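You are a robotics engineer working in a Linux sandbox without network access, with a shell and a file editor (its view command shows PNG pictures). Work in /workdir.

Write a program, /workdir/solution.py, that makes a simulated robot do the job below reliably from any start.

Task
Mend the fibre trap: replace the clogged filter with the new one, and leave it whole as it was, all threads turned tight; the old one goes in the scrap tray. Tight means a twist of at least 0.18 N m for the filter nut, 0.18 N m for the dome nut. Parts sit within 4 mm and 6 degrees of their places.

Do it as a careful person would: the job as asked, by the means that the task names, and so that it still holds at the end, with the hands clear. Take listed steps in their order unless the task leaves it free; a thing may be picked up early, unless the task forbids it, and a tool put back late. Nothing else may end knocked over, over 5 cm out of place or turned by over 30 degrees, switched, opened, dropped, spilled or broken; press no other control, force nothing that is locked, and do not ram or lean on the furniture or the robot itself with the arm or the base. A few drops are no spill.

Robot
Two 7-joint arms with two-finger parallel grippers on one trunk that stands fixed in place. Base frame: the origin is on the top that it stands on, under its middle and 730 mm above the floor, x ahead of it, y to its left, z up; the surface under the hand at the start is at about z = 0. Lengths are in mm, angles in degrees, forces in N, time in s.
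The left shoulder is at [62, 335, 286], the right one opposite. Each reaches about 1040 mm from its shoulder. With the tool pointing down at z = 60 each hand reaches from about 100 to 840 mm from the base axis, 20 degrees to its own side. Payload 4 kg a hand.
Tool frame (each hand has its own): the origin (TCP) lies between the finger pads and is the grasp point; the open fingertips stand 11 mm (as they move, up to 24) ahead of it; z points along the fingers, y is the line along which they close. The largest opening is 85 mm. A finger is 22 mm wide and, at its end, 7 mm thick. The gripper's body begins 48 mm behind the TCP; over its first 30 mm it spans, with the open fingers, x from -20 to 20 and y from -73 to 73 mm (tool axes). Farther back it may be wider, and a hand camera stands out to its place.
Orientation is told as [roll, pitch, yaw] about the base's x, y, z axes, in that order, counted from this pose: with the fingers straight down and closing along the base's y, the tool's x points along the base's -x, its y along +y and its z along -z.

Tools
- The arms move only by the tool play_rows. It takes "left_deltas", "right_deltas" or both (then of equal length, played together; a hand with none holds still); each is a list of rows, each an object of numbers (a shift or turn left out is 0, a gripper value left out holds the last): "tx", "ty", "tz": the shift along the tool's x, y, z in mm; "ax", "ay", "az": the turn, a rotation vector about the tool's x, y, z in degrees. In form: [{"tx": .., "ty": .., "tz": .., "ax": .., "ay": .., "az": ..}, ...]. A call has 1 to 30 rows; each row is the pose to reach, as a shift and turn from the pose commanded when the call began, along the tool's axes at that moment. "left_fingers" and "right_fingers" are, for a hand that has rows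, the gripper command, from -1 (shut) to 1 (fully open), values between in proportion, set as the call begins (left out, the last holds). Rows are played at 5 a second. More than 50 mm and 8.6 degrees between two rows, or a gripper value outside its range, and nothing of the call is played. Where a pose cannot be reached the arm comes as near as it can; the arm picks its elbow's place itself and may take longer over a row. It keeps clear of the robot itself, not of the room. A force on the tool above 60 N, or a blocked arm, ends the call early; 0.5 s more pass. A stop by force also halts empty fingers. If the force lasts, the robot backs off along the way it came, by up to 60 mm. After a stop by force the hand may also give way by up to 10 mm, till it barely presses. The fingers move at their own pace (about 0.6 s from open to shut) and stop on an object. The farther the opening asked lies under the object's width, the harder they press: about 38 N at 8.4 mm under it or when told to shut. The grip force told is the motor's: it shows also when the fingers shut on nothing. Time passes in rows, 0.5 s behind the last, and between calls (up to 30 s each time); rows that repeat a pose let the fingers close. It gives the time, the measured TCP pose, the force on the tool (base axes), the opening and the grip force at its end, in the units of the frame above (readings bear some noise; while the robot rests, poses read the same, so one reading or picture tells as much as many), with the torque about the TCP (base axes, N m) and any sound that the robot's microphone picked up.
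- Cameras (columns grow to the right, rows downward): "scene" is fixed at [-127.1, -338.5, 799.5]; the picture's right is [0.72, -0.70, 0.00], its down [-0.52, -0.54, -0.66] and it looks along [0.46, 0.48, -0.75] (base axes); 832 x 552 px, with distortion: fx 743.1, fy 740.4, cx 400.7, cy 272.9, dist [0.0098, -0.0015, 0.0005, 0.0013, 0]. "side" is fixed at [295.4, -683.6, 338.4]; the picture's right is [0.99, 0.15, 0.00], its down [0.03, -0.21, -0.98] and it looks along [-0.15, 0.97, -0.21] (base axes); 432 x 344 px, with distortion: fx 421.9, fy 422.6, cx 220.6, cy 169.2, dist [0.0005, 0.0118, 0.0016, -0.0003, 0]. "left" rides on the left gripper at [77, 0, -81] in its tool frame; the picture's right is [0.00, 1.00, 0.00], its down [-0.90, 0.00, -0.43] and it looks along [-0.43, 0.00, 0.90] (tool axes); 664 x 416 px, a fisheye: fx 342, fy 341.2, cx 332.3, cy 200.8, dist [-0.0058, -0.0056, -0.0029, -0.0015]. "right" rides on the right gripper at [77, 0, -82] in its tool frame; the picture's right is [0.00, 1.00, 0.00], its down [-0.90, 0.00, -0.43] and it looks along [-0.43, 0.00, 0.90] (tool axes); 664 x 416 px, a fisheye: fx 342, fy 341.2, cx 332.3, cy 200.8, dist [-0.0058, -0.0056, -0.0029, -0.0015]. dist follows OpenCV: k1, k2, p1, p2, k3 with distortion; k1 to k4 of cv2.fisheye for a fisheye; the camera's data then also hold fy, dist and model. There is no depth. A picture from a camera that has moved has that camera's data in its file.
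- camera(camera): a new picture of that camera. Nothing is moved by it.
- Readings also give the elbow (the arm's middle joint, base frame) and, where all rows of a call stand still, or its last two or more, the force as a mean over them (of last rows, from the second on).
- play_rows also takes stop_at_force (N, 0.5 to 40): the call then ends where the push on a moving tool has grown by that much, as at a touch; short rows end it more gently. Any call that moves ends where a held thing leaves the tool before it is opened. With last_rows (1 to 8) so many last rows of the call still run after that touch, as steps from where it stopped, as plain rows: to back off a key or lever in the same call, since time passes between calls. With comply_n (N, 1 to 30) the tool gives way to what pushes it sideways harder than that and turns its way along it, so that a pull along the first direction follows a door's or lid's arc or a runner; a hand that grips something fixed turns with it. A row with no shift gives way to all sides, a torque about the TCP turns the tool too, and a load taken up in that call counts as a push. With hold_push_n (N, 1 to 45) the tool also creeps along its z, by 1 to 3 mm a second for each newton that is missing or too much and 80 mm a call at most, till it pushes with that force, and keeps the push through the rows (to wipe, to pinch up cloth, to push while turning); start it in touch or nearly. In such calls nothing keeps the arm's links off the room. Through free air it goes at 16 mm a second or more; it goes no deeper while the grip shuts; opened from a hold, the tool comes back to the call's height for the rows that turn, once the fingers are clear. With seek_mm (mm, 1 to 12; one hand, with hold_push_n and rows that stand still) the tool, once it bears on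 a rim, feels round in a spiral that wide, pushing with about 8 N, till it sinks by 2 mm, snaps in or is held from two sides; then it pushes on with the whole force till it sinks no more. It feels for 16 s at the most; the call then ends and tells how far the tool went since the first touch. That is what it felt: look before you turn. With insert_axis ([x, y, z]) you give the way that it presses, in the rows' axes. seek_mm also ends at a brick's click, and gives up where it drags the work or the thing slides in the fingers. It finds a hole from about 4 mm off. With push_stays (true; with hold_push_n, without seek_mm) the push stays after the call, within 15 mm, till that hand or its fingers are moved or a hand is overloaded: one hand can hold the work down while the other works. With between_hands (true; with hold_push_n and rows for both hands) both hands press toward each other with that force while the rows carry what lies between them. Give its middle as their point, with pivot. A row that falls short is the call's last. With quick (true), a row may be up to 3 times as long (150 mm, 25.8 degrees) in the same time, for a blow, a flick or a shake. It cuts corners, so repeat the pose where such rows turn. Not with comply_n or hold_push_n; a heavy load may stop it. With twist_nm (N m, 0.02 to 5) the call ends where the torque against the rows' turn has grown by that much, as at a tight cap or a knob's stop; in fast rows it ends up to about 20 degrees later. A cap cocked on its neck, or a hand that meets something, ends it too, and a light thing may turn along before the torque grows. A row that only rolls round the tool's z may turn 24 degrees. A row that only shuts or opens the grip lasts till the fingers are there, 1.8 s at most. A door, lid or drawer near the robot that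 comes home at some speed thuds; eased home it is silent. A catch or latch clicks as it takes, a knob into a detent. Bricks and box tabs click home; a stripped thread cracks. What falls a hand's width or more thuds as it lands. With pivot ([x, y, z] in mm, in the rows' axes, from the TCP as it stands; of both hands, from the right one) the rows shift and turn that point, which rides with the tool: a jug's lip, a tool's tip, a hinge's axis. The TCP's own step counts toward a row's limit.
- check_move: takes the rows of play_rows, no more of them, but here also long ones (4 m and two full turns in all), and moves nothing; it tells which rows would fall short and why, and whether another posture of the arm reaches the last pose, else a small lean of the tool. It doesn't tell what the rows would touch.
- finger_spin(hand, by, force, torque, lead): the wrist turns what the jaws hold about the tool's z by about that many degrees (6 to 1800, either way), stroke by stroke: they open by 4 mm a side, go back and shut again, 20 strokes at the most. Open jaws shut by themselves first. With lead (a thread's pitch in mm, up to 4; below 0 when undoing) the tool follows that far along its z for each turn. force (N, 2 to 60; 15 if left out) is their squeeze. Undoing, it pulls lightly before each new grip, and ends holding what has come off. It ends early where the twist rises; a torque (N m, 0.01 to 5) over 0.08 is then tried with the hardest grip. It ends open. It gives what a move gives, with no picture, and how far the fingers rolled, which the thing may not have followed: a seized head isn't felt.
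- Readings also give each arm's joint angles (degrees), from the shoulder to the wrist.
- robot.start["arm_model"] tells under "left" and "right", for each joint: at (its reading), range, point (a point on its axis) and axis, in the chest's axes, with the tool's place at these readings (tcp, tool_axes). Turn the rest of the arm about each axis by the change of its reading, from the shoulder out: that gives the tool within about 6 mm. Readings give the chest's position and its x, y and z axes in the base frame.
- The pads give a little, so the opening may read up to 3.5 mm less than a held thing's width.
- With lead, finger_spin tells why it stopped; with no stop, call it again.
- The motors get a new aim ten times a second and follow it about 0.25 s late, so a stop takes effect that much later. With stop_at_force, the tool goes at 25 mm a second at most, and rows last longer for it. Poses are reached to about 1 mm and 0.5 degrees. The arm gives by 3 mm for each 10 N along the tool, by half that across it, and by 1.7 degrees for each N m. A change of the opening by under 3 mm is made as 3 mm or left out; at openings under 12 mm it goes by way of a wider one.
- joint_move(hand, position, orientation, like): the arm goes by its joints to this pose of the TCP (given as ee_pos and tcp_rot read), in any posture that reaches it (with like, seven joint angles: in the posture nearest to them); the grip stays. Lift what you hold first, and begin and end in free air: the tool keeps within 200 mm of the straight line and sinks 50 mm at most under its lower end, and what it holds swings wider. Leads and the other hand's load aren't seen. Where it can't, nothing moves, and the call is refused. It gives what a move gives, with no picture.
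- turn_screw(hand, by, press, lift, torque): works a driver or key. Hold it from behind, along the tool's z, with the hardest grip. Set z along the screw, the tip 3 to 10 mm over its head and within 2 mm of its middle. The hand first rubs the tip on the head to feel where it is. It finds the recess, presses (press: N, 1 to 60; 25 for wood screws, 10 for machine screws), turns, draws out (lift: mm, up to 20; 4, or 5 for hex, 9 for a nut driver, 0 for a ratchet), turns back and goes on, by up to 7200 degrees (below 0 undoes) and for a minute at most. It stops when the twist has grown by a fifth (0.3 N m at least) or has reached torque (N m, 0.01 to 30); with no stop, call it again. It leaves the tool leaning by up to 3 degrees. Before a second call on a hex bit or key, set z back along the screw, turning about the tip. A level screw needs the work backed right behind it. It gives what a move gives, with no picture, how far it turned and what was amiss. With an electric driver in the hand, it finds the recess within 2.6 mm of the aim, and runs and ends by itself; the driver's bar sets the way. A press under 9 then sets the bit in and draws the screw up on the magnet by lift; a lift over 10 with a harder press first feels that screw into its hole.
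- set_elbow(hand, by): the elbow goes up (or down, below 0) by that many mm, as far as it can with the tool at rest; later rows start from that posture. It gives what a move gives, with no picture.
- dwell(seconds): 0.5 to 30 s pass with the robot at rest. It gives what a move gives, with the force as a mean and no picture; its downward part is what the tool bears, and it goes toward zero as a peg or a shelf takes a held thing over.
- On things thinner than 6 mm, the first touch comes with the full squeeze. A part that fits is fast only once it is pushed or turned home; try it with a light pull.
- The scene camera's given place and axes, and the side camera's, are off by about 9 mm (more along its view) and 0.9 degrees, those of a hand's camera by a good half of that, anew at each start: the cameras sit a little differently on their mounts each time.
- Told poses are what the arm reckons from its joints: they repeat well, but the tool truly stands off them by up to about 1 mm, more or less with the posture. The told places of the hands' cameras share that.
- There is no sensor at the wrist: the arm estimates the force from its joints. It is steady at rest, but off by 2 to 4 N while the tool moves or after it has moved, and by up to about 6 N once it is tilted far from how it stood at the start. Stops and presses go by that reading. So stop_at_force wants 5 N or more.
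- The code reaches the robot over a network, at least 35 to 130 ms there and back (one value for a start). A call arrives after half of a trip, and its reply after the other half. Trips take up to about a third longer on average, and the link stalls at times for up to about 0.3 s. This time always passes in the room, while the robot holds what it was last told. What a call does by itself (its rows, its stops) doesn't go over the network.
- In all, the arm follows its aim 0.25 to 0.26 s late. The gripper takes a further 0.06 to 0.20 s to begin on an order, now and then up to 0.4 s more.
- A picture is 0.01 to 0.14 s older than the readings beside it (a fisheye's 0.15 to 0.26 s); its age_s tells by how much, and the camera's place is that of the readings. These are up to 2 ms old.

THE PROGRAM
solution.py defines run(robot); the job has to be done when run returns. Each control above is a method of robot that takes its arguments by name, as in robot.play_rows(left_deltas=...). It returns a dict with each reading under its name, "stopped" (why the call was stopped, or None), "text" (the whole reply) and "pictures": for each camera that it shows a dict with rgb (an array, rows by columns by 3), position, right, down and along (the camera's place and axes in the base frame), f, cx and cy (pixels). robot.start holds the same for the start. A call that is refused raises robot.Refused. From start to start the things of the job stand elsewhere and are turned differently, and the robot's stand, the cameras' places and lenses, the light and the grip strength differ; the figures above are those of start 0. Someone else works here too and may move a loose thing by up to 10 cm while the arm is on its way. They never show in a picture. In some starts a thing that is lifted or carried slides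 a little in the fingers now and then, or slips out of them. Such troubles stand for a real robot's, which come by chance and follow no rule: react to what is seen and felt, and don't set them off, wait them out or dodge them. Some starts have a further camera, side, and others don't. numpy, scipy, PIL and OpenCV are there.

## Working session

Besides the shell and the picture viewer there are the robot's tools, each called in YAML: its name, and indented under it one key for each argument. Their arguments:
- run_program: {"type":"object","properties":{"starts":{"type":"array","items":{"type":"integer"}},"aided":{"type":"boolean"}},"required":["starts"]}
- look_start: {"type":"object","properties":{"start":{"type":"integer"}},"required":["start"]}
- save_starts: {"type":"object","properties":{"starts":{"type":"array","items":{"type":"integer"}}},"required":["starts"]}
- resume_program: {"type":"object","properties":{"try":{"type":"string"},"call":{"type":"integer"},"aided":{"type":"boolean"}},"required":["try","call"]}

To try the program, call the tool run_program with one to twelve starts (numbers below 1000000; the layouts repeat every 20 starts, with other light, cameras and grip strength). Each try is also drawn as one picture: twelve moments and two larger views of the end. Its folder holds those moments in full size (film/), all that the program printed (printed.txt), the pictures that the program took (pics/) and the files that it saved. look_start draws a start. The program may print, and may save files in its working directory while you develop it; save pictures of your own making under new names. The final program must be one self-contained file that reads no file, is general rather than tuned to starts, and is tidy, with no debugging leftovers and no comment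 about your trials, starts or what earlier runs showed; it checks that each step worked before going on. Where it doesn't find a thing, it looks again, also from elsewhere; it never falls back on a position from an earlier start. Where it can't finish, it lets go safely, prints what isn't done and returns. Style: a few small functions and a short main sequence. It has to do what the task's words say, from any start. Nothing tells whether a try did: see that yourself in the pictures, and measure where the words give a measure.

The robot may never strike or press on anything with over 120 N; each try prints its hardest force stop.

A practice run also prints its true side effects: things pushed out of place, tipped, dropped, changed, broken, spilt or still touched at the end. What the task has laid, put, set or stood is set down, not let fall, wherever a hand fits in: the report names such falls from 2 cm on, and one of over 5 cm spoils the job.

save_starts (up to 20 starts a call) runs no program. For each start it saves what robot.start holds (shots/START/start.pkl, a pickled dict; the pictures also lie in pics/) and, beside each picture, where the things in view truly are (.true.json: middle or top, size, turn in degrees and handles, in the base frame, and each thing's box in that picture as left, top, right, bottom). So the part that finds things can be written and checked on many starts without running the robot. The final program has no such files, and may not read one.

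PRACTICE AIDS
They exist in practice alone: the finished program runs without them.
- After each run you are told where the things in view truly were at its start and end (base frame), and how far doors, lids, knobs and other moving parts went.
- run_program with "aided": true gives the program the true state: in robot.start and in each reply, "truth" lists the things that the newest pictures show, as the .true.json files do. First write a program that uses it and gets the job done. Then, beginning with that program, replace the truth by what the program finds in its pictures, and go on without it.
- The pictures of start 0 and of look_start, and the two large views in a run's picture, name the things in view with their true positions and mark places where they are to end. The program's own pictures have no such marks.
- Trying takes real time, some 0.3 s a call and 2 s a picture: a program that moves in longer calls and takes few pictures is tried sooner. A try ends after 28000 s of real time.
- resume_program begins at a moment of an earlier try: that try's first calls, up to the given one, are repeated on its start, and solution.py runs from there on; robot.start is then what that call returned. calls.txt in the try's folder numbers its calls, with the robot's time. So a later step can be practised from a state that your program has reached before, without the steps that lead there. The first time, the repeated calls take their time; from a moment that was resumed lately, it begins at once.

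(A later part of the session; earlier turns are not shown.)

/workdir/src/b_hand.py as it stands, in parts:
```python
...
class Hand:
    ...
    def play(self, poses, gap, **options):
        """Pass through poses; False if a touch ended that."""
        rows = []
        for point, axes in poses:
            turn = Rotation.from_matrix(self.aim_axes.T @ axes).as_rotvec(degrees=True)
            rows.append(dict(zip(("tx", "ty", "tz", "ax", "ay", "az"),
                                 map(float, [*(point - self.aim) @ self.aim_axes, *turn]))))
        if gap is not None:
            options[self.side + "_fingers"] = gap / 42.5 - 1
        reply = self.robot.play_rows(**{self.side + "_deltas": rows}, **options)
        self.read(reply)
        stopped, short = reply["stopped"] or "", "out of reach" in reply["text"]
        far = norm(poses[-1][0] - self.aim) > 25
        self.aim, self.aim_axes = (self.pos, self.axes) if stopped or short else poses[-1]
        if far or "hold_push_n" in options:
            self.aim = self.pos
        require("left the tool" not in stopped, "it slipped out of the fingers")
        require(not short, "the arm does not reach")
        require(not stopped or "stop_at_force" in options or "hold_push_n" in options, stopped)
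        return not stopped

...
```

```bash
cd /workdir && cat -n src/c_job.py
```

```text
     1	
     2	
     3	# ------------------------------------------------------------------ the bench
     4	
     5	TABLE = 520                 # the map of the table reaches this far from the trap
     6	TWIST = 0.32                # N m that the wrist must feel at a nut; its reading is only good to about 0.1
     7	HIGH = 340.0                # a height of the TCP that clears everything on the table
     8	# Upright cylinders as x, y, radius and the height of their top; for the hand, of their foot over the TCP.
     9	TRAP_SHAPE = [(0, 0, 68, 161), (STUD, 0, 20, 70), (70, 28, 55, 8), (70, -28, 55, 8)]
    10	HAND_SHAPE = [(0, 50, 27, 20), (-80, 28, 28, 60), (0, 0, 65, 100)]
    11	
    12	
    13	@dataclass(eq=False)
    14	class Part:
    15	    name: str
    16	    kind: Kind
    17	    mark: int = 2           # it belongs on the left stud, the right one or the rod
    18	    loose: bool = False     # it is out of the trap
    19	    place: np.ndarray = None
    20	    yaw: float = 0.0
    21	
    22	    @property
    23	    def shape(self):
    24	        return [(0, 0, self.kind.radius, self.kind.height)] + [(STUD, 0, 18, 6)] * (self.kind is DOME)
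    25	
    26	    @property
    27	    def yaws(self):
    28	        """The turns at which it may look different."""
    29	        return self.yaw + np.arange(-90, 90, {DOME: 2, TRAY: 10}[self.kind]) if self.kind in (DOME, TRAY) else [0.0]
    30	
    31	
    32	def cylinders(shape, place, yaw):
    33	    """A shape that is alike at both ends, set down at a place: centre, radius and top of each cylinder."""
    34	    return [(place + spin(yaw) @ [x, y, 0] * end, radius, place[2] + top)
    35	            for x, y, radius, top in shape for end in ((1, -1) if x else (1,))]
    36	
    37	
    38	class Bench:
    39	    """What is known of the table and the things on it, and the hand that is at work there."""
    40	
    41	    def __init__(self, robot):
    42	        self.hands = [Hand(robot, "left"), Hand(robot, "right")]
    43	        self.hand = None
    44	        self.centre, self.ears = np.array([260.0, 0.0, 0.0]), 90.0
    45	        self.open_table = None      # map of how far each point lies from anything that is no part of the job
    46	        self.dome_room = []         # kept free while the dome is on the trap
    47	        self.old_filter = Part("clogged filter", OLD_FILTER)
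    48	        self.new_filter = Part("new filter", NEW_FILTER, loose=True)
    49	        self.tray = Part("scrap tray", TRAY, loose=True)
    50	        self.dome = Part("dome", DOME)
    51	        self.covers = [Part("left dome nut", DOME_NUT, 0), Part("right dome nut", DOME_NUT, 1), self.dome,
    52	                       Part("filter nut", FILTER_NUT), Part("lid", LID), Part("sleeve", SLEEVE)]
    53	
    54	    def others(self, part):
    55	        return [p for p in (self.tray, self.new_filter, self.old_filter, *self.covers)
    56	                if p is not part and p.loose and p.place is not None]
    57	
    58	    def room(self, points):
    59	        """How far points lie from anything on the table that is no part of the job."""
    60	        x, y, _ = np.clip(points - self.centre + TABLE, 0, 2 * TABLE).astype(int).T
    61	        return self.open_table[y, x]
    62	
    63	    def spots(self, tray=None):
    64	        """Where a part might be stood: on the near side of the table, or in the tray."""
    65	        if tray:
    66	            offsets = 3 * grid(8).reshape(-1, 3)
    67	            return at_height(tray.place, 4) + offsets[norm(offsets, axis=1) < 25]
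    68	        return np.array(list(product(np.arange(70, self.centre[0] + 75, 10),
    69	                                     self.centre[1] + np.arange(-330, 331, 10), [0])))
    70	
    71	    def seat(self, hand, part):
    72	        return at_height(hand.marks[part.mark], part.kind.seat)
    73	
    74	    def facing(self, hand, part):
    75	        """A hand's yaw for a part in the trap: its camera over a stud and clear of the dome."""
    76	        if part.kind is DOME_NUT:
    77	            return self.ears + 180 * (part.mark == 0)
    78	        middle = hand.middle(self.centre)
    79	        return middle + wrap(self.ears + 90 * (part.kind is DOME) - middle, 180)
    80	
    81	
    82	def use(bench, hand):
    83	    """Let this hand work, with the other one at rest."""
    84	    if hand is not bench.hand:
    85	        withdraw(bench)
    86	        bench.hand = hand
    87	        hand.swing(at_height(bench.centre, HIGH), hand.middle(bench.centre))
    88	    return hand
    89	
    90	
    91	def withdraw(bench):
    92	    hand = bench.hand
    93	    if hand:
    94	        hand.move(at_height(hand.aim, HIGH))
    95	        hand.move(at_height(bench.centre, HIGH))
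    96	        hand.rest()
    97	        bench.hand = None
    98	
    99	
   100	def travel(bench, hand, place, yaw):
   101	    """Go and hover over a place. Far ways lead by the trap, where there is room to turn the hand."""
   102	    use(bench, hand)
   103	    height = max(215.0, hand.load.kind.hold + 140 if hand.load else 0)
   104	    near = apart(place, hand.aim) < 130 and abs(wrap(yaw - hand.aim_yaw)) < 10
   105	    for goal in [place] if near else [bench.centre, place]:
   106	        z = height if bench.room(np.linspace(hand.aim, goal, 30)).min() > 15 else height + 130
   107	        for point in (at_height(hand.aim, z), at_height(goal, z)):
   108	            if norm(point - hand.aim) > 3:
   109	                hand.move(point)
   110	        if goal is bench.centre and abs(hand.swivel) > 40 and not hand.load:
   111	            hand.move(at_height(goal, HIGH))
   112	            hand.swing(hand.aim, yaw)
   113	        if abs(wrap(yaw - hand.aim_yaw)) > 0.5:
   114	            hand.move(at_height(goal, z), yaw)
   115	    if z > height:
   116	        hand.move(at_height(place, height))
   117	
   118	
   119	def crowding(bench, part, places, yaw, obstacles):
   120	    """For each place, a figure that grows as the part and the hand on it come near anything else."""
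   121	    kind = part.kind
   122	    shape = [(x, y * side, radius, kind.hold + foot) for side in (-1, 1)
   123	             for x, y, radius, foot in HAND_SHAPE + [(0, kind.width / 2 + 14, 14, -FINGERS)]]
   124	    shape += [(*centre[:2], radius, 0) for centre, radius, _ in cylinders(part.shape, 0 * UP, 90)]
   125	    gaps = []
   126	    for x, y, radius, foot in shape:
   127	        centres = places + spin(yaw) @ [x, y, 0]
   128	        gaps.append(bench.room(centres) - radius)
   129	        gaps += [apart(centres, centre) - radius - size for centre, size, top in obstacles if top > foot - 15]
   130	    return np.exp(-np.array(gaps) / 12).sum(0)
   131	
   132	
   133	def choose(bench, part, hands, places, yaws=range(0, 360, 15), ignore=None):
   134	    """Of these hands, places and yaws, those that leave a part the most room."""
   135	    obstacles = cylinders(TRAP_SHAPE, bench.centre, bench.ears)
   136	    obstacles += [(axis, 75, math.inf) for axis in (0 * UP, *(hand.shoulder for hand in bench.hands))]
   137	    obstacles += [c for p in bench.others(part) if p is not ignore for c in cylinders(p.shape, p.place, p.yaw)]
   138	    obstacles += bench.dome_room if part.kind is DOME_NUT else []
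   139	    aside, options = apart(places, places.mean(0)), []
   140	    for hand, yaw in product(hands, yaws):
   141	        out = apart(places, hand.shoulder)
   142	        margin = np.minimum(out - NEAREST, hand.farthest(215) - out)
   143	        wrist = np.maximum(abs(wrap(yaw - hand.middle(places))),
   144	                           abs(hand.wound(places, yaw) - hand.middle(bench.centre)))
   145	        cost = (crowding(bench, part, places, yaw, obstacles) + np.exp(-margin / 25) + 0.05 * (wrist / 90) ** 2
   146	                + 0.3 * (aside / (aside.max() + 1)) ** 2 + 0.1 * (hand is not bench.hand))
   147	        cost[(margin < 0) | (wrist > 140)] = math.inf
   148	        options.append((cost.min(), hand, places[cost.argmin()], yaw))
   149	    cost, *choice = min(options, key=lambda option: option[0])
   150	    require(cost < math.inf, "it is out of reach")
   151	    return choice
   152	
   153	
   154	# ------------------------------------------------------------------ finding
   155	
   156	def tour(bench):
   157	    """Pictures of the table from above, from one place after another."""
   158	    for y, turn in product((0, -170, 170), (-90, 90)):
   159	        point = at_height(bench.centre + [-30, y, 0], HIGH + 40)
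   160	        hand = use(bench, bench.hands[y > 0])
   161	        hand.move(at_height(hand.aim, point[2]))
   162	        hand.move(point, hand.middle(point) + turn)
   163	        yield hand.look()
   164	
   165	
   166	def locate(bench, part, views, reach, least=0.5):
   167	    """Take a part's place from the best of its sightings near the last known one; False if there is none."""
   168	    near = bench.centre if part.place is None else part.place
   169	    taken = [p for p in bench.others(part) if TRAY not in (p.kind, part.kind)]
   170	    found = [seen for view in views for seen in sightings(view, part.kind, near, reach, part.yaws, 1 + (reach > 20))
   171	             if seen.quality > least
   172	             and all(apart(seen.place, p.place) > p.kind.radius + part.kind.radius - 4 for p in taken)]
   173	    if found:
   174	        best = max(found, key=lambda seen: seen.quality)
   175	        part.place, part.yaw = best.place, best.yaw
   176	    return bool(found)
   177	
   178	
   179	def search(bench, part):
   180	    require(any(locate(bench, part, [view], 400, 0.6) for view in tour(bench)), f"the {part.name} is not to be seen")
   181	
   182	
   183	def watch(bench, hand):
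   184	    """Look whether the loose things still stand where they did; True if one has been moved."""
   185	    view, moved = hand.look(), False
   186	    for part in bench.others(hand.load):
   187	        before = part.place
   188	        if apart(before, hand.pos) < 300 and sight(view, part.kind, before, 8, [part.yaw]).quality < 0.35:
   189	            locate(bench, part, [view], 115, 0.65)
   190	            moved |= apart(part.place, before) > 10
   191	    return moved
   192	
   193	
   194	def look_round(bench, hand, marks):
   195	    """Pictures of the trap from all sides, which also put the hand's camera right."""
   196	    use(bench, hand)
   197	    middle, views = hand.middle(bench.centre), []
   198	    for z, turn, side in zip(4 * [320] + 4 * [220], (-120, -40, 40, 120, 120, 40, -40, -120), 4 * (-65, 65)):
   199	        hand.move(at_height(bench.centre + side * along(middle + 90), z), middle + turn)
   200	        views.append(hand.look())
   201	    hand.mount, marks = calibrate(views, marks)
   202	    hand.marks = np.array([*marks[:2], marks[:2].mean(0)])
   203	    return views
   204	
   205	
   206	def survey(bench):
   207	    """Find the trap, the tray, the new filter and the free room on the table."""
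   208	    if not bench.hand:
   209	        for hand in bench.hands:
   210	            hand.rest()
   211	    marks = next((m for m in (find_marks(view, bench.centre) for view in tour(bench)) if m is not None), None)
   212	    require(marks is not None, "the trap is not to be seen")
   213	    bench.centre = at_height(marks[2], 0)
   214	    views = [view for hand in bench.hands for view in look_round(bench, hand, marks)]
   215	    left, right, rod = np.mean([hand.marks for hand in bench.hands], axis=0)
   216	    bench.centre, bench.ears = at_height(rod, 0), bearing(left - right)
   217	    for part in (bench.tray, bench.new_filter):
   218	        if not locate(bench, part, views[:4] + views[8:12], 400, 0.6):
   219	            search(bench, part)
   220	    bare = np.any([bare_table(view, bench.centre, TABLE) for view in views], axis=0)
   221	    known = [c for p in bench.others(None) for c in cylinders(p.shape, p.place, p.yaw)]
   222	    for centre, radius, _ in known + cylinders(TRAP_SHAPE, bench.centre, bench.ears):
   223	        bare |= apart(bench.centre + grid(TABLE), centre) < radius + 25
   224	    bench.open_table = distances(distances(~bare) < 12) - 12
   225	    _, place, yaw = choose(bench, bench.dome, bench.hands, bench.spots())
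   226	    bench.dome_room = cylinders(bench.dome.shape, place, yaw + 90)
   227	
   228	
   229	def approach(bench, part):
   230	    """Hover over a loose thing that has just been seen there; gives the hand."""
   231	    for _ in range(4):
   232	        yaws = (part.yaw - 90, part.yaw + 90) if part.kind is DOME else range(0, 360, 15)
   233	        hand, place, yaw = choose(bench, part, bench.hands, bench.spots(part) if part is bench.tray else part.place[None], yaws)
   234	        before = part.place
   235	        travel(bench, hand, place, yaw)
   236	        if watch(bench, hand):
   237	            continue
   238	        if not locate(bench, part, [hand.look()], 115):
   239	            search(bench, part)
   240	        elif apart(part.place, before) < 15:
   241	            return hand
   242	    raise Trouble(f"the {part.name} does not stay where it is")
   243	
   244	
   245	def confirm(hand, part, place, tolerance):
   246	    """See that a part stands at a place, and note where exactly."""
   247	    seen = sight(hand.look(), part.kind, place, 8, part.yaws)
   248	    require(seen.quality > 0.35 and apart(seen.place, place) < tolerance, f"the {part.name} is not where it should be")
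   249	    part.place, part.yaw = seen.place, seen.yaw
   250	
   251	
   252	def check_load(hand):
   253	    """See that the part is still in the fingers, and how it hangs there now."""
   254	    kind, view = hand.load.kind, hand.look()
   255	    require(hand.holds(kind), "it slipped out of the fingers")
   256	    seen = sight(view, kind, hand.held, 10, hand.yaw + hand.skew + (np.arange(-12, 13) if kind is DOME else np.zeros(1)))
   257	    if seen.quality > 0.35:
   258	        place, yaw, _ = fit(view, kind, seen.place, seen.yaw, 3.0 if kind is DOME else 0.01)
   259	        hand.hang, hand.skew = (place - hand.pos) @ hand.axes, yaw - hand.yaw
   260	
   261	
   262	# ------------------------------------------------------------------ handling
   263	
   264	def lower(hand, z, step=5.0, force=10.0):
   265	    """Bring the held part, or else the TCP, slowly to a height; False if it touches something before."""
   266	    return hand.feel(hand.aim + (z - hand.held[2]) * UP, step, force)
   267	
   268	
   269	def straddle(hand, part):
   270	    """From above, bring the open fingers down round a part. A nut on its thread needs no look."""
   271	    kind = part.kind
   272	    hand.move(at_height(part.place, hand.aim[2]), gap=kind.width + 14)
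   273	    require(lower(hand, part.place[2] + kind.height + FINGERS + 8), "something is in the hand's way")
   274	    if part.loose or not kind.thread:
   275	        confirm(hand, part, part.place, 7)
   276	    yaw = hand.aim_yaw + wrap(part.yaw + 90 - hand.aim_yaw, 180) * (kind is DOME)
   277	    hand.settle(part.place, yaw)
   278	    require(lower(hand, part.place[2] + kind.hold, 3), "something is in the fingers' way")
   279	    hand.settle(part.place, yaw)
   280	
   281	
   282	def lift(hand, part):
   283	    """Grip the part between the fingers and raise it."""
   284	    kind = part.kind
   285	    hand.grip(kind.squeeze)
   286	    require(hand.holds(kind), f"the fingers have missed the {part.name}")
   287	    hand.hang, hand.skew = (part.place - hand.pos) @ hand.axes, part.yaw - hand.yaw
   288	    hand.load = part
   289	    require(lower(hand, max(kind.entry, part.place[2]) + 10 if not part.loose else 25, 4, 15), f"the {part.name} sticks")
   290	    part.loose = True
   291	    check_load(hand)
   292	
   293	
   294	def let_go(hand):
   295	    """Open the fingers and raise them just clear of the part."""
   296	    part, hand.load = hand.load, None
   297	    part.place, part.yaw = hand.held, hand.yaw + hand.skew
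   298	    hand.grip(part.kind.width + 14)
   299	    hand.move(hand.aim + (part.kind.height + FINGERS + 12 - part.kind.hold) * UP, step=10)
   300	
   301	
   302	def set_down(bench, hand, tray=None):
   303	    """Stand the held part on a free spot of the table, or in the tray."""
   304	    part = hand.load
   305	    for _ in range(3):
   306	        _, place, yaw = choose(bench, part, [hand], bench.spots(tray), ignore=tray)
   307	        travel(bench, hand, place, yaw)
   308	        if not watch(bench, hand):
   309	            break
   310	    check_load(hand)
   311	    hand.settle(place, yaw)
   312	    lower(hand, place[2] + 15)
   313	    lower(hand, place[2] - 3, 1.5, 7)
   314	    require(hand.held[2] < place[2] + 8, "something is in the way")
   315	    let_go(hand)
   316	    confirm(hand, part, at_height(part.place, place[2]), 8)
   317	
   318	
   319	def line_up(hand, place):
   320	    """Bring the held part exactly over a place in the trap, the dome with its ears over the studs."""
   321	    check_load(hand)
   322	    hand.settle(place, bearing(hand.marks[0] - hand.marks[1]) - hand.skew if hand.load.kind is DOME else hand.aim_yaw)
   323	
   324	
   325	def insert(bench, hand):
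   326	    """Lower the held part onto its seat in the trap; a nut goes as far as its thread."""
   327	    part, kind = hand.load, hand.load.kind
   328	    seat = bench.seat(hand, part) + kind.thread * UP
   329	    home = seat[2] + (4 if kind.thread else 7)
   330	    line_up(hand, seat)
   331	    for aside in (0 * UP, 0 * UP, *(0.8 * along(angle) for angle in (0, 180, 90, 270))):
   332	        lower(hand, kind.entry + 6)
   333	        line_up(hand, seat + aside)
   334	        lower(hand, seat[2] - 3, 1.5, 7)
   335	        if hand.held[2] > home and kind is not DOME:
   336	            hand.seek()
   337	            lower(hand, seat[2] - 3, 1.5, 7)
   338	        if hand.held[2] < home:
   339	            let_go(hand)
   340	            part.loose = False
   341	            return confirm(hand, part, seat, 3.5)
   342	    raise Trouble(f"the {part.name} does not go on")
   343	
   344	
   345	def wrench_hand(bench, part):
   346	    """The hand whose wrist has the most play at a part in the trap."""
   347	    return min(bench.hands, key=lambda hand: abs(wrap(bench.facing(hand, part) - hand.middle(bench.centre))))
   348	
   349	
   350	def stroke_angle(nut):
   351	    """How far a nut can be turned in one go with the hand clear of the dome."""
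   352	    return 60.0 if nut.kind is DOME_NUT else 120.0
   353	
   354	
   355	def unscrew(hand, nut):
   356	    """Turn the nut between the fingers, stroke by stroke, till a light pull raises it."""
   357	    kind, angle = nut.kind, stroke_angle(nut)
   358	    middle = hand.aim_yaw
   359	    for turns in np.arange(angle, 360 * (kind.thread / PITCH + 3), angle) / 360:
   360	        grasp = nut.place + (kind.hold + min(turns * PITCH, kind.thread)) * UP
   361	        hand.move(grasp, middle - angle / 2, gap=kind.width + 14)
   362	        hand.move(grasp, middle + angle / 2, gap=0)
   363	        require(hand.holds(kind), f"the fingers have missed the {nut.name}")
   364	        if turns > 1 and turns * 360 % 120 < 1:
   365	            z = hand.pos[2]
   366	            hand.move(grasp + 4 * UP, step=2)
   367	            if hand.pos[2] - z > 2.3:
   368	                hand.move(hand.aim, middle)
   369	                nut.place = at_height(hand.pos, hand.pos[2] - kind.hold)
   370	                return
   371	    raise Trouble(f"the {nut.name} does not come off")
   372	
   373	
   374	def draw_tight(hand, nut, angle, idle):
   375	    """Turn a nut on in short steps with the hardest grip; True once the torque has risen well over its idle reading."""
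   376	    grasp, yaw, twists = hand.aim, hand.aim_yaw, [0.0]
   377	    hand.grip(0)
   378	    for turn in np.arange(6, angle + 1, 6):
   379	        hand.move(grasp, yaw - turn)
   380	        twists.append(hand.twist - idle)
   381	        if sum(twists[-2:]) / 2 > TWIST:
   382	            return True
   383	    return False
   384	
   385	
   386	def tighten(bench, nut):
   387	    """Run a nut down with a grip that slips before the thread can suffer, then draw it tight."""
   388	    hand, kind, angle = wrench_hand(bench, nut), nut.kind, stroke_angle(nut)
   389	    nut.place, first = bench.seat(hand, nut), bench.facing(hand, nut) + angle / 2
   390	    travel(bench, hand, nut.place, first)
   391	    straddle(hand, nut)
   392	    grasp, strokes, idle = hand.aim, round(360 * kind.thread / PITCH / angle) + 1, []
   393	    for count in range(strokes + 8):
   394	        hand.move(grasp, first, gap=kind.width + 14)
   395	        idle.append(hand.twist)
   396	        if count < strokes:
   397	            hand.move(grasp, first - angle, gap=kind.width - 4)
   398	            require(hand.holds(kind), f"the fingers have missed the {nut.name}")
   399	        elif draw_tight(hand, nut, angle, np.mean(idle)):
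   400	            hand.move(grasp + 25 * UP, gap=kind.width + 14, step=10)
   401	            return confirm(hand, nut, nut.place, 2)
   402	    raise Trouble(f"the {nut.name} does not get tight")
   403	
   404	
   405	# ------------------------------------------------------------------ the job
   406	
   407	def lift_lid(bench, hand, lid):
   408	    """Lift the lid alone. The sleeve may cling to it, and comes free when the two are pinched together."""
   409	    yaw = hand.aim_yaw
   410	    for _ in range(6):
   411	        hand.grip(SLEEVE.width + 16)
   412	        for z, turn in ((LID.seat - 9, -6), (LID.seat + 10, 6)):
   413	            require(lower(hand, z, 3), "something is in the fingers' way")
   414	            hand.settle(lid.place, yaw + turn)
   415	            hand.grip(0)
   416	            lower(hand, z + 7, 3)
   417	            lower(hand, z - 1, 3, 7)
   418	            hand.grip(SLEEVE.width + 16)
   419	        hand.move(at_height(hand.aim, LID.entry + 40), yaw, step=15)
   420	        straddle(hand, lid)
   421	        lift(hand, lid)
   422	        lower(hand, LID.seat + 48)
   423	        if sight(hand.look(), BRIM, at_height(hand.marks[2], SLEEVE.seat), 4, [hand.yaw]).quality > 0.4:
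   424	            return
   425	        insert(bench, hand)
   426	    raise Trouble("the sleeve clings to the lid")
   427	
   428	
   429	def take_out(bench, hand, part):
   430	    """Grip a part in the trap and raise it off its seat."""
   431	    part.place, part.yaw = bench.seat(hand, part), bench.ears
   432	    travel(bench, hand, part.place, bench.facing(hand, part))
   433	    if part.kind is LID:
   434	        return lift_lid(bench, hand, part)
   435	    straddle(hand, part)
   436	    if part.kind.thread:
   437	        unscrew(hand, part)
   438	    lift(hand, part)
   439	
   440	
   441	def remove(bench, part):
   442	    """Take a part off the trap and stand it aside."""
   443	    if not part.loose:
   444	        hands = [wrench_hand(bench, part)] if part.kind is DOME_NUT else bench.hands
   445	        hand = choose(bench, part, hands, bench.spots())[0]
   446	        take_out(bench, hand, part)
   447	        set_down(bench, hand)
   448	
   449	
   450	def scrap(bench, part):
   451	    """Take the clogged filter out and stand it in the tray."""
   452	    approach(bench, bench.tray)
   453	    hand = choose(bench, part, bench.hands, bench.spots(bench.tray), ignore=bench.tray)[0]
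   454	    take_out(bench, hand, part)
   455	    set_down(bench, hand, bench.tray)
   456	
   457	
   458	def refit(bench, part):
   459	    """Put a part on the trap, and tighten it if it is a nut."""
   460	    if part.loose:
   461	        hand = approach(bench, part)
   462	        straddle(hand, part)
   463	        lift(hand, part)
   464	        travel(bench, hand, bench.seat(hand, part),
   465	               bench.ears - hand.skew if part.kind is DOME else bench.facing(hand, part))
   466	        insert(bench, hand)
   467	    if part.kind.thread:
   468	        tighten(bench, part)
   469	
   470	
   471	def recover(bench):
   472	    """After a mishap, stand aside what the hand still holds, raise the hand, and find what it has lost."""
   473	    hand = bench.hand
   474	    if not hand:
   475	        return
   476	    part = hand.load
   477	    if part and hand.holds(part.kind):
   478	        if not lower(hand, max(hand.held[2], 125), 4, 15):
   479	            return let_go(hand)
   480	        part.loose = True
   481	        return set_down(bench, hand)
   482	    hand.load = None
   483	    hand.grip(min((part.kind.width if part else hand.gap) + 14, 80))
   484	    hand.move(at_height(hand.aim, max(hand.aim[2], 215)), step=15)
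   485	    if part:
   486	        view, seat = hand.look(), bench.seat(hand, part) + part.kind.thread * UP
   487	        part.loose = sight(view, part.kind, seat, 3, part.yaws).quality < 0.45
   488	        part.place = at_height(hand.pos, 0)
   489	        if part.loose and not locate(bench, part, [view], 115, 0.55):
   490	            search(bench, part)
   491	
   492	
   493	def attempt(bench, step, *part):
   494	    """Do a step, with fresh tries after a mishap; False if it can't be done."""
   495	    for tries in range(4):
   496	        try:
   497	            if tries:
   498	                recover(bench)
   499	            step(bench, *part)
   500	            return True
   501	        except (Trouble, bench.hands[0].robot.Refused) as trouble:
   502	            print(f"{step.__name__}: {trouble}")
   503	    return False
   504	
   505	
   506	def run(robot):
   507	    bench = Bench(robot)
   508	    steps = [(survey,), *((remove, part) for part in bench.covers), (scrap, bench.old_filter),
   509	             *((refit, part) for part in (bench.new_filter, *reversed(bench.covers)))]
   510	    while steps and attempt(bench, *steps[0]):
   511	        steps.pop(0)
   512	    if steps:
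   513	        attempt(bench, recover)
   514	    attempt(bench, withdraw)
   515	    print("Not done:" if steps else "The trap is mended.", *(f"{s[0].__name__} {s[-1].name}" for s in steps if s[1:]))
```

View /workdir/start0/pics/000_scene.png

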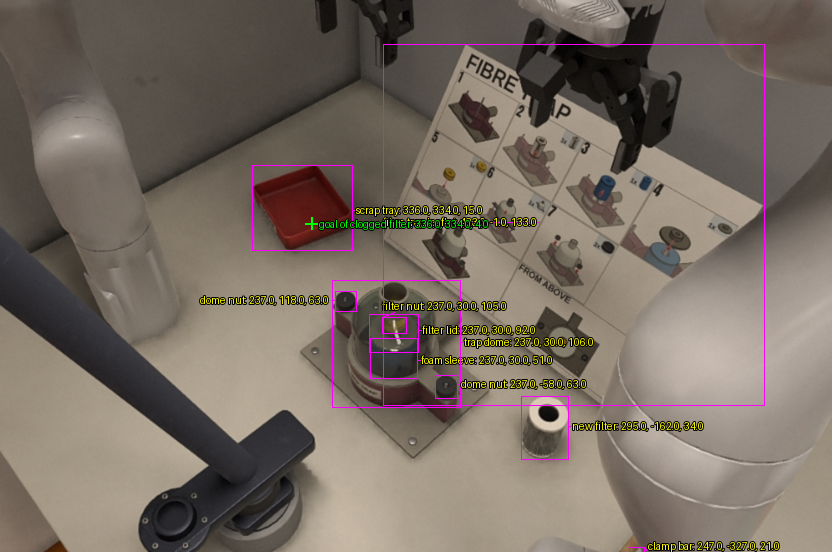

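```bash
cd /workdir && for s in 40 41 42 43 44 45 47 48 49 50 51 52; do echo "== $s"; grep -n "^!!\|^== STEP" runs/033_start$s/log.txt | awk '{printf "%s | ", $0} END{print ""}' | sed 's/== STEP//g' | cut -c1-900; done
```

```text
== 40
14: survey @0 | 83: remove left dome nut @59 | 232:!! set_down it slipped out of the fingers @175 | 233:!! remove it slipped out of the fingers @175 | 244: remove right dome nut @179 | 412: remove dome @314 | 479: remove filter nut @360 | 601: remove lid @446 | 711:!! set_down something is in the way @506 | 712:!! remove something is in the way @506 | 756:!! set_down something is in the way @523 | 757:!! recover something is in the way @523 | 788:!! set_down something is in the way @533 | 789:!! recover something is in the way @533 | 818:!! set_down something is in the way @542 | 819:!! recover something is in the way @542 | 820: recover @542 | 850:!! set_down something is in the way @552 | 851:!! recover something is in the way @552 | 882:!! set_down something is in the way @566 | 883:!! recover something is in the way @566 | 917:!! set_down something is in the way @583 | 918:!! recover
== 41
12: survey @0 | 82: remove left dome nut @59 | 244: remove right dome nut @187 | 412: remove dome @318 | 478: remove filter nut @357 | 596: remove lid @444 | 707:!! set_down something is in the way @499 | 708:!! remove something is in the way @499 | 758:!! set_down something is in the way @516 | 759:!! recover something is in the way @516 | 803:!! set_down something is in the way @530 | 804:!! recover something is in the way @530 | 842:!! set_down something is in the way @541 | 843:!! recover something is in the way @541 | 844: recover @541 | 894:!! set_down something is in the way @558 | 895:!! recover something is in the way @558 | 930:!! set_down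 something is in the way @568 | 931:!! recover something is in the way @568 | 963:!! set_down something is in the way @577 | 964:!! recover something is in the way @577 | 998:!! set_down something is in the way @588 | 999:!! recover something 
== 42
13: survey @0 | 84: remove left dome nut @59 | 244: remove right dome nut @184 | 404: remove dome @312 | 464:!! set_down something is in the way @348 | 465:!! remove something is in the way @348 | 494:!! set_down something is in the way @360 | 495:!! recover something is in the way @360 | 534:!! set_down something is in the way @376 | 535:!! recover something is in the way @376 | 562:!! set_down something is in the way @387 | 563:!! recover something is in the way @387 | 564: recover @387 | 594:!! set_down something is in the way @399 | 595:!! recover something is in the way @399 | 632:!! set_down something is in the way @417 | 633:!! recover something is in the way @417 | 669:!! set_down something is in the way @431 | 670:!! recover something is in the way @431 | 700:!! set_down something is in the way @443 | 701:!! recover something is in the way @443 | 702: withdraw @443 | 
== 43
15: survey @0 | 83: remove left dome nut @59 | 237: remove right dome nut @180 | 385: remove dome @302 | 441: remove filter nut @332 | 554: remove lid @414 | 680:!! set_down something is in the way @477 | 681:!! remove something is in the way @477 | 721:!! set_down something is in the way @489 | 722:!! recover something is in the way @489 | 769:!! set_down something is in the way @506 | 770:!! recover something is in the way @506 | 809:!! set_down something is in the way @518 | 810:!! recover something is in the way @518 | 811: recover @518 | 843:!! set_down something is in the way @528 | 844:!! recover something is in the way @528 | 884:!! set_down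 something is in the way @544 | 885:!! recover something is in the way @544 | 913:!! set_down something is in the way @553 | 914:!! recover something is in the way @553 | 946:!! set_down something is in the way @562 | 947:!! recover something 
== 44
12: survey @0 | 81: remove left dome nut @59 | 252: remove right dome nut @198 | 428: remove dome @339 | 495: remove filter nut @382 | 616: remove lid @470 | 730:!! set_down something is in the way @530 | 731:!! remove something is in the way @530 | 786:!! set_down something is in the way @546 | 787:!! recover something is in the way @546 | 834:!! set_down something is in the way @561 | 835:!! recover something is in the way @561 | 885:!! set_down something is in the way @578 | 886:!! recover something is in the way @578 | 887: recover @578 | 936:!! set_down something is in the way @593 | 937:!! recover something is in the way @593 | 982:!! set_down something is in the way @610 | 983:!! recover something is in the way @610 | 1026:!! set_down something is in the way @623 | 1027:!! recover something is in the way @623 | 1060:!! set_down something is in the way @632 | 1061:!! recover someth
== 45
11: survey @0 | 79: remove left dome nut @59 | 250: remove right dome nut @197 | 407: remove dome @320 | 459:!! set_down something is in the way @349 | 460:!! remove something is in the way @349 | 498:!! set_down something is in the way @368 | 499:!! recover something is in the way @368 | 534:!! set_down something is in the way @387 | 535:!! recover something is in the way @387 | 562:!! set_down something is in the way @402 | 563:!! recover something is in the way @402 | 564: recover @402 | 598:!! set_down something is in the way @418 | 599:!! recover something is in the way @418 | 628:!! set_down something is in the way @432 | 629:!! recover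 something is in the way @432 | 657:!! set_down something is in the way @449 | 658:!! recover something is in the way @449 | 689:!! set_down something is in the way @468 | 690:!! recover something is in the way @468 | 691: withdraw @468 | 
== 47
15: survey @0 | 85: remove left dome nut @59 | 241: remove right dome nut @184 | 423: remove dome @329 | 488: remove filter nut @371 | 603: remove lid @457 | 712: remove sleeve @525 | 788: scrap clogged filter @566 | 868: refit new filter @617 | 947: refit sleeve @662 | 981:!! lift the fingers have missed the sleeve @679 | 982:!! refit the fingers have missed the sleeve @679 | 1012:!! lift the fingers have missed the sleeve @692 | 1013:!! refit the fingers have missed the sleeve @692 | 1051:!! lift the fingers have missed the sleeve @713 | 1052:!! refit the fingers have missed the sleeve @713 | 1091:!! lift the fingers have missed the sleeve @734 | 1092:!! refit the fingers have missed the sleeve @734 | 1093: recover @734 | 1097: withdraw @736 | 
== 48
15: survey @0 | 85: remove left dome nut @59 | 237: remove right dome nut @180 | 406: remove dome @318 | 469: remove filter nut @353 | 600: remove lid @455 | 717: remove sleeve @520 | 792: scrap clogged filter @560 | 873:!! approach the scrap tray does not stay where it is @608 | 874:!! scrap the scrap tray does not stay where it is @608 | 958:!! approach the scrap tray does not stay where it is @658 | 959:!! scrap the scrap tray does not stay where it is @658 | 1082: refit new filter @734 | 1094:!! approach the arm does not reach @741 | 1095:!! refit the arm does not reach @741 | 1104:!! approach the arm does not reach @744 | 1105:!! refit the arm does not reach @744 | 1114:!! approach the arm does not reach @747 | 1115:!! refit the arm does not reach @747 | 1124:!! approach the arm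 does not reach @750 | 1125:!! refit the arm does not reach @750 | 1126: recover @750 | 1130: withdraw @75
== 49
11: survey @0 | 80: remove left dome nut @59 | 240: remove right dome nut @185 | 414: remove dome @324 | 489: remove filter nut @367 | 603: remove lid @449 | 723:!! set_down something is in the way @518 | 724:!! remove something is in the way @518 | 763:!! set_down something is in the way @530 | 764:!! recover something is in the way @530 | 809:!! set_down something is in the way @546 | 810:!! recover something is in the way @546 | 853:!! set_down something is in the way @563 | 854:!! recover something is in the way @563 | 855: recover @563 | 897:!! set_down something is in the way @580 | 898:!! recover something is in the way @580 | 937:!! set_down something is in the way @593 | 938:!! recover something is in the way @593 | 978:!! set_down something is in the way @606 | 979:!! recover something is in the way @606 | 1003:!! set_down something is in the way @615 | 1004:!! recover somethin
== 50
15: survey @0 | 84: remove left dome nut @59 | 242: remove right dome nut @188 | 404: remove dome @316 | 471: remove filter nut @362 | 601: remove lid @457 | 704:!! set_down something is in the way @521 | 705:!! remove something is in the way @521 | 733:!! set_down something is in the way @530 | 734:!! recover something is in the way @530 | 768:!! set_down something is in the way @545 | 769:!! recover something is in the way @545 | 800:!! set_down something is in the way @557 | 801:!! recover something is in the way @557 | 802: recover @557 | 833:!! set_down something is in the way @574 | 834:!! recover something is in the way @574 | 869:!! set_down something is in the way @591 | 870:!! recover something is in the way @591 | 893:!! set_down something is in the way @601 |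 894:!! recover something is in the way @601 | 913:!! set_down something is in the way @610 | 914:!! recover something 
== 51
15: survey @0 | 86: remove left dome nut @59 | 252: remove right dome nut @192 | 410: remove dome @318 | 470: remove filter nut @350 | 607: remove lid @454 | 715:!! set_down something is in the way @510 | 716:!! remove something is in the way @510 | 756:!! set_down something is in the way @521 | 757:!! recover something is in the way @521 | 792:!! set_down something is in the way @530 | 793:!! recover something is in the way @530 | 831:!! set_down something is in the way @542 | 832:!! recover something is in the way @542 | 833: recover @542 | 869:!! set_down something is in the way @554 | 870:!! recover something is in the way @554 | 900:!! set_down something is in the way @566 | 901:!! recover something is in the way @566 | 946:!! set_down something is in the way @583 | 947:!! recover something is in the way @583 | 979:!! set_down something is in the way @592 | 980:!! recover something 
== 52
15: survey @0 | 81: remove left dome nut @59 | 239: remove right dome nut @182 | 390: remove dome @306 | 449: remove filter nut @343 | 563: remove lid @423 | 690:!! set_down something is in the way @496 | 691:!! remove something is in the way @496 | 734:!! set_down something is in the way @511 | 735:!! recover something is in the way @511 | 779:!! set_down something is in the way @528 | 780:!! recover something is in the way @528 | 813:!! set_down something is in the way @540 | 814:!! recover something is in the way @540 | 815: recover @540 | 851:!! set_down something is in the way @556 | 852:!! recover something is in the way @556 | 895:!! set_down something is in the way @573 | 896:!! recover something is in the way @573 | 929:!! set_down something is in the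 way @583 | 930:!! recover something is in the way @583 | 970:!! set_down something is in the way @600 | 971:!! recover something 
```

```bash
cd /workdir && sed -n 404,500p runs/033_start42/log.txt | sed 's/ j\[.*//; s/'"'"'//g; s/stop_at_force/saf/' | cut -c1-200
```

```text
== STEP remove dome @312
>> remove . dome @312
<< choose . dome [left right] [[  70.   -298.85    0.  ] [  70.   -288.85    0.  ] [  70.   -278.85    0.  ] ... [ 310.    341.15    0.  ] [ 310.    351.15    0.  ] [ 310.    361.15    0.  ]] = [left 
#313 t753.4 L 5x[0.0, 0.0, -163.5, 0.0]  -> [179.1, -179.7, 215.2] [-0.2, 0.0, -15.3] F[-2.2, -2.4, -0.4] Tz -0.13 gap 39.5/0.0
#314 t755.4 L 7x[-1.0, 218.9, 0.2, 0.0]  -> [237.6, 31.2, 215.2] [-0.2, -0.2, -14.9] F[-2.5, -2.1, 0.4] Tz -0.12 gap 39.5/0.0
#315 t760.0 L 20x[-0.2, 0.0, 0.2, -156.3]  -> [237.8, 30.8, 214.8] [0.1, -0.1, 141.1] F[-2.0, -0.8, -0.3] Tz -0.14 gap 39.5/0.0
#316 t761.6 L 5x[0.0, -0.0, 0.0, -39.1]  -> [237.5, 30.8, 215.2] [-0.1, 0.0, -179.6] F[-1.4, -1.4, 1.0] Tz -0.16 gap 39.5/0.1
>> straddle left dome @316
#317 t763.2 L 4x[-0.7, 0.2, 0.0, 0.0] {gap: 48.0} -> [237.3, 31.0, 215.3] [-0.1, 0.0, -179.6] F[-0.9, -1.5, 0.8] Tz -0.16 gap 48.3/0.0
#318 t764.8 L 5x[0.0, 0.0, 22.3, 0.0] {saf: 10.0} -> [237.0, 31.2, 192.8] [-0.1, 0.0, -179.6] F[-0.2, 0.4, -1.1] Tz -0.04 gap 48.3/0.0
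#320 camera left
   see DOME confirm r 8 [236.91  30.6   50.  ] yaw 89.9 q 0.64 d [-0.2 -0.3 -0. ] err [-0.09  0.6  -0.  ] tyaw -90.0 tilt 0
#321 t769.1 L 1x[-0.1, 0.4, 0.0, 0.4]  -> [237.0, 31.2, 192.7] [-0.1, 0.0, 179.9] F[-0.2, 0.1, -0.9] Tz -0.04 gap 48.3/0.1
#322 t769.9 L 1x[-0.1, 0.4, 0.0, -0.0]  -> [237.0, 31.2, 192.7] [-0.1, 0.0, 180.0] F[-0.3, 0.1, -0.9] Tz -0.02 gap 48.3/0.0
#323 t770.7 L 1x[-0.1, 0.4, 0.0, 0.1]  -> [236.6, 29.5, 192.6] [-0.1, 0.0, 179.9] F[-1.0, 0.4, -0.9] Tz -0.09 gap 48.3/0.1
#324 t771.5 L 1x[0.2, -0.7, 0.0, -0.0]  -> [237.0, 31.1, 192.5] [-0.1, 0.0, 180.0] F[-0.2, -0.1, -0.6] Tz -0.07 gap 48.3/0.1
#325 t772.2 L 1x[-0.1, 0.3, 0.0, 0.1]  -> [236.9, 31.0, 192.5] [-0.1, 0.0, 179.9] F[-0.2, 0.0, -0.6] Tz -0.07 gap 48.3/0.0
#326 t775.2 L 12x[0.0, 0.0, 34.5, -0.0] {saf: 10.0} -> [236.7, 30.5, 157.6] [-0.2, 0.0, 179.9] F[-3.2, -0.6, 0.9] Tz -0.17 gap 48.3/0.2
>> lift left dome @326
#327 t776.6 L 2x[0.0, 0.0, 0.0, 0.0] {gap: 0.0} -> [236.7, 30.5, 157.9] [-0.1, 0.1, 180.0] F[-1.4, -0.6, 0.3] Tz -0.07 gap 33.8/43.0
#328 t778.8 L 8x[0.0, 0.0, -30.0, 0.0] {saf: 15} -> [236.6, 30.6, 187.9] [-0.1, 0.0, 179.9] F[-2.8, 0.1, -2.1] Tz -0.09 gap 33.8/42.7
      truth trap dome [237.0, 31.0, 118.0] yaw -90.0 tilt 0 [63.0, 174.0]
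#330 camera left
   see DOME check_load r 10 [243.05  23.55  79.9 ] yaw 88.8 q 0.34 d [ 6.43 -7.15 -0.  ] err [ 6.05 -7.45 16.9 ] tyaw -90.0 tilt 0
   load dome hang [  0.02   0.08 107.9 ] skew -90.09 free [  0.76  -0.25 106.77] share 0.20 gap 33.8
>> set_down . left @330
<< choose . dome [left] [[  70.   -298.85    0.  ] [  70.   -288.85    0.  ] [  70.   -278.85    0.  ] ... [ 310.    341.15    0.  ] [ 310.    351.15    0.  ] [ 310.    361.15    0.  ]] = [left [ 310.
#331 t781.8 L 2x[0.0, 0.0, -60.1, 0.0]  -> [237.1, 31.0, 248.5] [-0.1, 0.0, 179.9] F[-1.6, -1.0, -1.1] Tz -0.15 gap 33.8/42.7
      truth trap dome [237.0, 31.0, 179.0] yaw -90.0 tilt 0 [123.0, 235.0]
#332 t783.8 L 6x[0.7, -0.2, 0.5, 44.6]  -> [237.3, 30.5, 247.8] [-0.3, -0.1, 135.3] F[-2.4, -1.6, -3.5] Tz -0.1 gap 33.8/42.9
      truth trap dome [238.0, 31.0, 178.0] yaw -135.0 tilt 0 [122.0, 234.0]
#333 t785.7 L 7x[192.5, 90.4, 0.0, 0.0]  -> [310.2, -169.4, 247.3] [-0.3, -0.2, 135.4] F[-1.4, -0.4, -1.7] Tz -0.11 gap 33.8/42.7
      truth trap dome [310.0, -169.0, 178.0] yaw -135.0 tilt 0 [122.0, 234.0]
      truth trap dome [311.0, -169.0, 178.0] yaw -135.0 tilt 0 [122.0, 234.0]
#335 camera left
   see NEW_FILTER watch r 8 [ 109.29 -105.38   -0.  ] yaw -0.0 q 0.06 d [-3.7  -0.23  0.  ] err [-1.71  0.62 -0.  ] tyaw -25.0 tilt 0
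   see NEW_FILTER locate r 115 [157.71 -55.36  -0.  ] yaw 0.0 q 0.21 d [44.73 49.79 -0.  ] err [46.71 50.64 -0.  ] tyaw -25.0 tilt 0
   see NEW_FILTER locate r 115 [113.77 -33.18  -0.  ] yaw 0.0 q 0.25 d [ 0.78 71.97 -0.  ] err [ 2.77 72.82 -0.  ] tyaw -25.0 tilt 0
<< locate . new filter [.] 115 0.65 = False cpu 0.1
   see DOME_NUT watch r 8 [ 179.25 -179.43    0.  ] yaw -0.0 q 0.42 d [-0.53  0.69 -0.  ] err [0.25 0.57 0.  ] tyaw -114.0 tilt 0
<< watch . left = False cpu 0.1
#337 camera left
   see DOME check_load r 10 [ 309.84 -178.13  139.7 ] yaw 44.5 q 0.31 d [-1.28 -9.39  0.  ] err [-1.16 -9.13 17.7 ] tyaw -135.0 tilt 0
   load dome hang [  0.02   0.08 107.9 ] skew -90.09 free [  1.42  -0.29 107.27] share 0.25 gap 33.8
#338 t789.5 L 1x[-0.4, 0.5, 0.0, 0.2]  -> [310.4, -169.7, 247.2] [-0.3, -0.1, 134.9] F[-1.4, -0.7, -0.9] Tz -0.13 gap 33.8/42.8
      truth trap dome [311.0, -170.0, 178.0] yaw -135.0 tilt 0 [122.0, 234.0]
#339 t790.3 L 1x[-0.4, 0.1, 0.0, -0.1]  -> [309.2, -169.3, 247.8] [-0.3, 0.0, 134.9] F[-1.8, -0.3, -1.5] Tz -0.09 gap 33.8/42.5
      truth trap dome [309.0, -169.0, 178.0] yaw -135.0 tilt 0 [122.0, 234.0]
#340 t791.1 L 1x[0.1, -0.2, 0.0, -0.1]  -> [309.3, -169.3, 247.6] [-0.3, -0.1, 134.9] F[-1.8, -0.3, -1.5] Tz -0.11 gap 33.8/42.8
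#341 t791.9 L 1x[0.2, -0.2, 0.0, -0.1]  -> [310.1, -168.5, 247.7] [-0.2, -0.1, 135.4] F[-2.2, 0.1, -2.0] Tz -0.19 gap 33.8/42.4
#342 t792.7 L 1x[0.2, 0.4, 0.0, 0.2]  -> [310.7, -169.3, 247.0] [-0.3, -0.1, 134.9] F[-2.5, -1.0, -1.4] Tz 0.04 gap 33.8/42.6
#343 t793.4 L 1x[-0.4, 0.4, 0.0, -0.1]  -> [309.0, -169.3, 247.8] [-0.3, 0.0, 134.9] F[-1.6, -0.5, -1.0] Tz 0.12 gap 33.8/42.5
#344 t794.2 L 1x[0.2, -0.3, 0.0, -0.1]  -> [309.1, -169.3, 247.5] [-0.3, -0.1, 134.9] F[-1.5, -0.5, -1.0] Tz 0.13 gap 33.8/42.7
#345 t795.0 L 1x[0.3, -0.3, 0.0, -0.1]  -> [310.7, -169.3, 247.1] [-0.3, -0.1, 134.9] F[-2.8, 0.2, -2.4] Tz 0.01 gap 33.8/42.7
#346 t799.6 L 20x[0.0, 0.0, 99.4, 0.0] {saf: 10.0} -> [310.4, -168.8, 147.9] [-0.3, -0.1, 134.9] F[-2.6, -0.6, -1.0] Tz -0.1 gap 33.8/42.3
      truth trap dome [311.0, -169.0, 78.0] yaw -135.0 tilt 0 [22.0, 134.0]
#347 t801.2 L 5x[0.1, 0.9, 24.8, 0.0] {saf: 10.0} -> [309.8, -170.0, 125.1] [-0.2, 0.0, 135.3] F[-2.2, -1.5, 1.5] Tz -0.13 gap 33.8/42.5
      truth trap dome [310.0, -170.0, 56.0] yaw -135.0 tilt 0 [0.0, 111.0]
#348 t802.4 L 14x[0.0, 0.0, 20.2, 0.0] {saf: 7} -> [310.2, -169.8, 125.1] [-0.2, 0.0, 135.4] F[-1.1, -0.8, 0.1] Tz -0.14 gap 33.8/42.6
      | stopped in row 3 (left hand): the force on the tool changed by as much as was asked; the commanded pose now lies on the rows line, as far along as the tool got
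!! set_down something is in the way @348
!! remove something is in the way @348
>> recover . @348
#349 t807.0 L 20x[0.0, -0.3, -79.9, -0.0] {saf: 15} -> [310.0, -169.9, 205.4] [-0.1, 0.0, 135.3] F[-2.0, -1.1, -2.3] Tz -0.14 gap 33.8/42.8
      truth trap dome [310.0, -170.0, 136.0] yaw -135.0 tilt 0 [80.0, 191.0]
#350 t809.0 L 7x[0.1, -0.2, -27.5, 0.0] {saf: 15} -> [310.3, -170.0, 232.4] [-0.1, 0.0, 135.3] F[-2.4, -0.7, -0.4] Tz -0.12 gap 33.8/42.7
      truth trap dome [311.0, -170.0, 163.0] yaw -135.0 tilt 0 [107.0, 218.0]
>> set_down . left @350
<< choose . dome [left] [[  70.   -298.85    0.  ] [  70.   -288.85    0.  ] [  70.   -278.85    0.  ] ... [ 310.    341.15    0.  ] [ 310.    351.15    0.  ] [ 310.    361.15    0.  ]] = [left [ 310.
#351 t809.9 L 1x[0.0, 0.0, -15.6, 0.0]  -> [310.0, -169.2, 247.5] [-0.2, -0.1, 135.3] F[-2.2, -0.1, -0.5] Tz -0.2 gap 33.8/42.3
      truth trap dome [310.0, -170.0, 178.0] yaw -135.0 tilt 0 [123.0, 234.0]
#353 camera left
   see NEW_FILTER watch r 8 [ 110.03 -105.87   -0.  ] yaw -0.0 q 0.06 d [-2.96 -0.72 -0.  ] err [-0.97  0.13 -0.  ] tyaw -25.0 tilt 0
   see NEW_FILTER locate r 115 [112.82 -32.9   -0.  ] yaw -0.0 q 0.26 d [-0.17 72.25  0.  ] err [ 1.82 73.1  -0.  ] tyaw -25.0 tilt 0
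   see NEW_FILTER locate r 115 [152.94 -52.28  -0.  ] yaw -0.0 q 0.20 d [39.95 52.87 -0.  ] err [41.94 53.72 -0.  ] tyaw -25.0 tilt 0
<< locate . new filter [.] 115 0.65 = False cpu 0.0
   see DOME_NUT watch r 8 [ 179.29 -179.56    0.  ] yaw -0.0 q 0.36 d [-0.5   0.57 -0.  ] err [0.29 0.44 0.  ] tyaw -114.0 tilt 0
<< watch . left = False cpu 0.1
#355 camera left
   see DOME check_load r 10 [ 309.19 -178.68  139.6 ] yaw 44.4 q 0.30 d [-1.1  -9.71 -0.  ] err [-0.81 -8.68 16.6 ] tyaw -135.0 tilt 0
   load dome hang [  0.02   0.08 107.9 ] skew -90.09 free [  1.87   0.02 106.28] share 0.25 gap 33.8
#356 t813.8 L 1x[-0.2, 0.1, 0.0, 0.2]  -> [309.6, -169.5, 248.7] [0.2, -0.1, 135.0] F[-1.5, -1.8, -0.6] Tz -0.16 gap 33.8/42.3
      truth trap dome [310.0, -170.0, 179.0] yaw -135.0 tilt 0 [123.0, 235.0]
#357 t814.6 L 1x[-0.0, -0.7, 0.0, 0.0]  -> [310.7, -168.9, 247.7] [0.2, -0.1, 135.0] F[-2.2, -1.9, 0.7] Tz -0.12 gap 33.8/42.8
#358 t819.2 L 20x[0.0, 0.0, 99.8, 0.0] {saf: 10.0} -> [310.7, -168.8, 148.2] [0.1, -0.1, 135.0] F[-0.1, -0.9, 0.2] Tz -0.04 gap 33.8/43.3
      truth trap dome [310.0, -169.0, 79.0] yaw -135.0 tilt 0 [23.0, 135.0]
#359 t820.8 L 5x[0.4, 0.5, 25.0, 0.0] {saf: 10.0} -> [309.8, -170.4, 124.9] [0.0, 0.0, 135.0] F[-2.3, -1.2, 1.3] Tz -0.1 gap 33.8/43.1
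#360 t822.2 L 14x[0.0, 0.0, 20.0, 0.0] {saf: 7} -> [310.3, -170.6, 124.9] [0.1, 0.0, 135.0] F[-1.8, -0.2, 1.0] Tz -0.17 gap 33.8/42.9
      | stopped in row 5 (left hand): the force on the tool changed by as much as was asked; the commanded pose now lies on the rows line, as far along as the tool got
      truth trap dome [310.0, -171.0, 56.0] yaw -135.0 tilt 0 [0.0, 111.0]
!! set_down something is in the way @360
!! recover something is in the way @360
>> recover . @360
#361 t826.8 L 20x[0.0, 0.1, -77.1, 0.0] {saf: 15} -> [310.5, -169.7, 202.4] [0.2, -0.1, 135.0] F[-1.7, 0.0, -1.9] Tz -0.27 gap 33.8/42.9
      truth trap dome [310.0, -170.0, 131.0] yaw -139.0 tilt 0 [75.0, 187.0]
#362 t829.0 L 8x[0.5, 0.8, -30.5, 0.0] {saf: 15} -> [309.8, -170.8, 232.8] [0.2, -0.1, 135.0] F[-1.6, 0.5, -1.7] Tz -0.12 gap 33.8/42.4
      truth trap dome [310.0, -171.0, 162.0] yaw -139.0 tilt 0 [106.0, 218.0]
```

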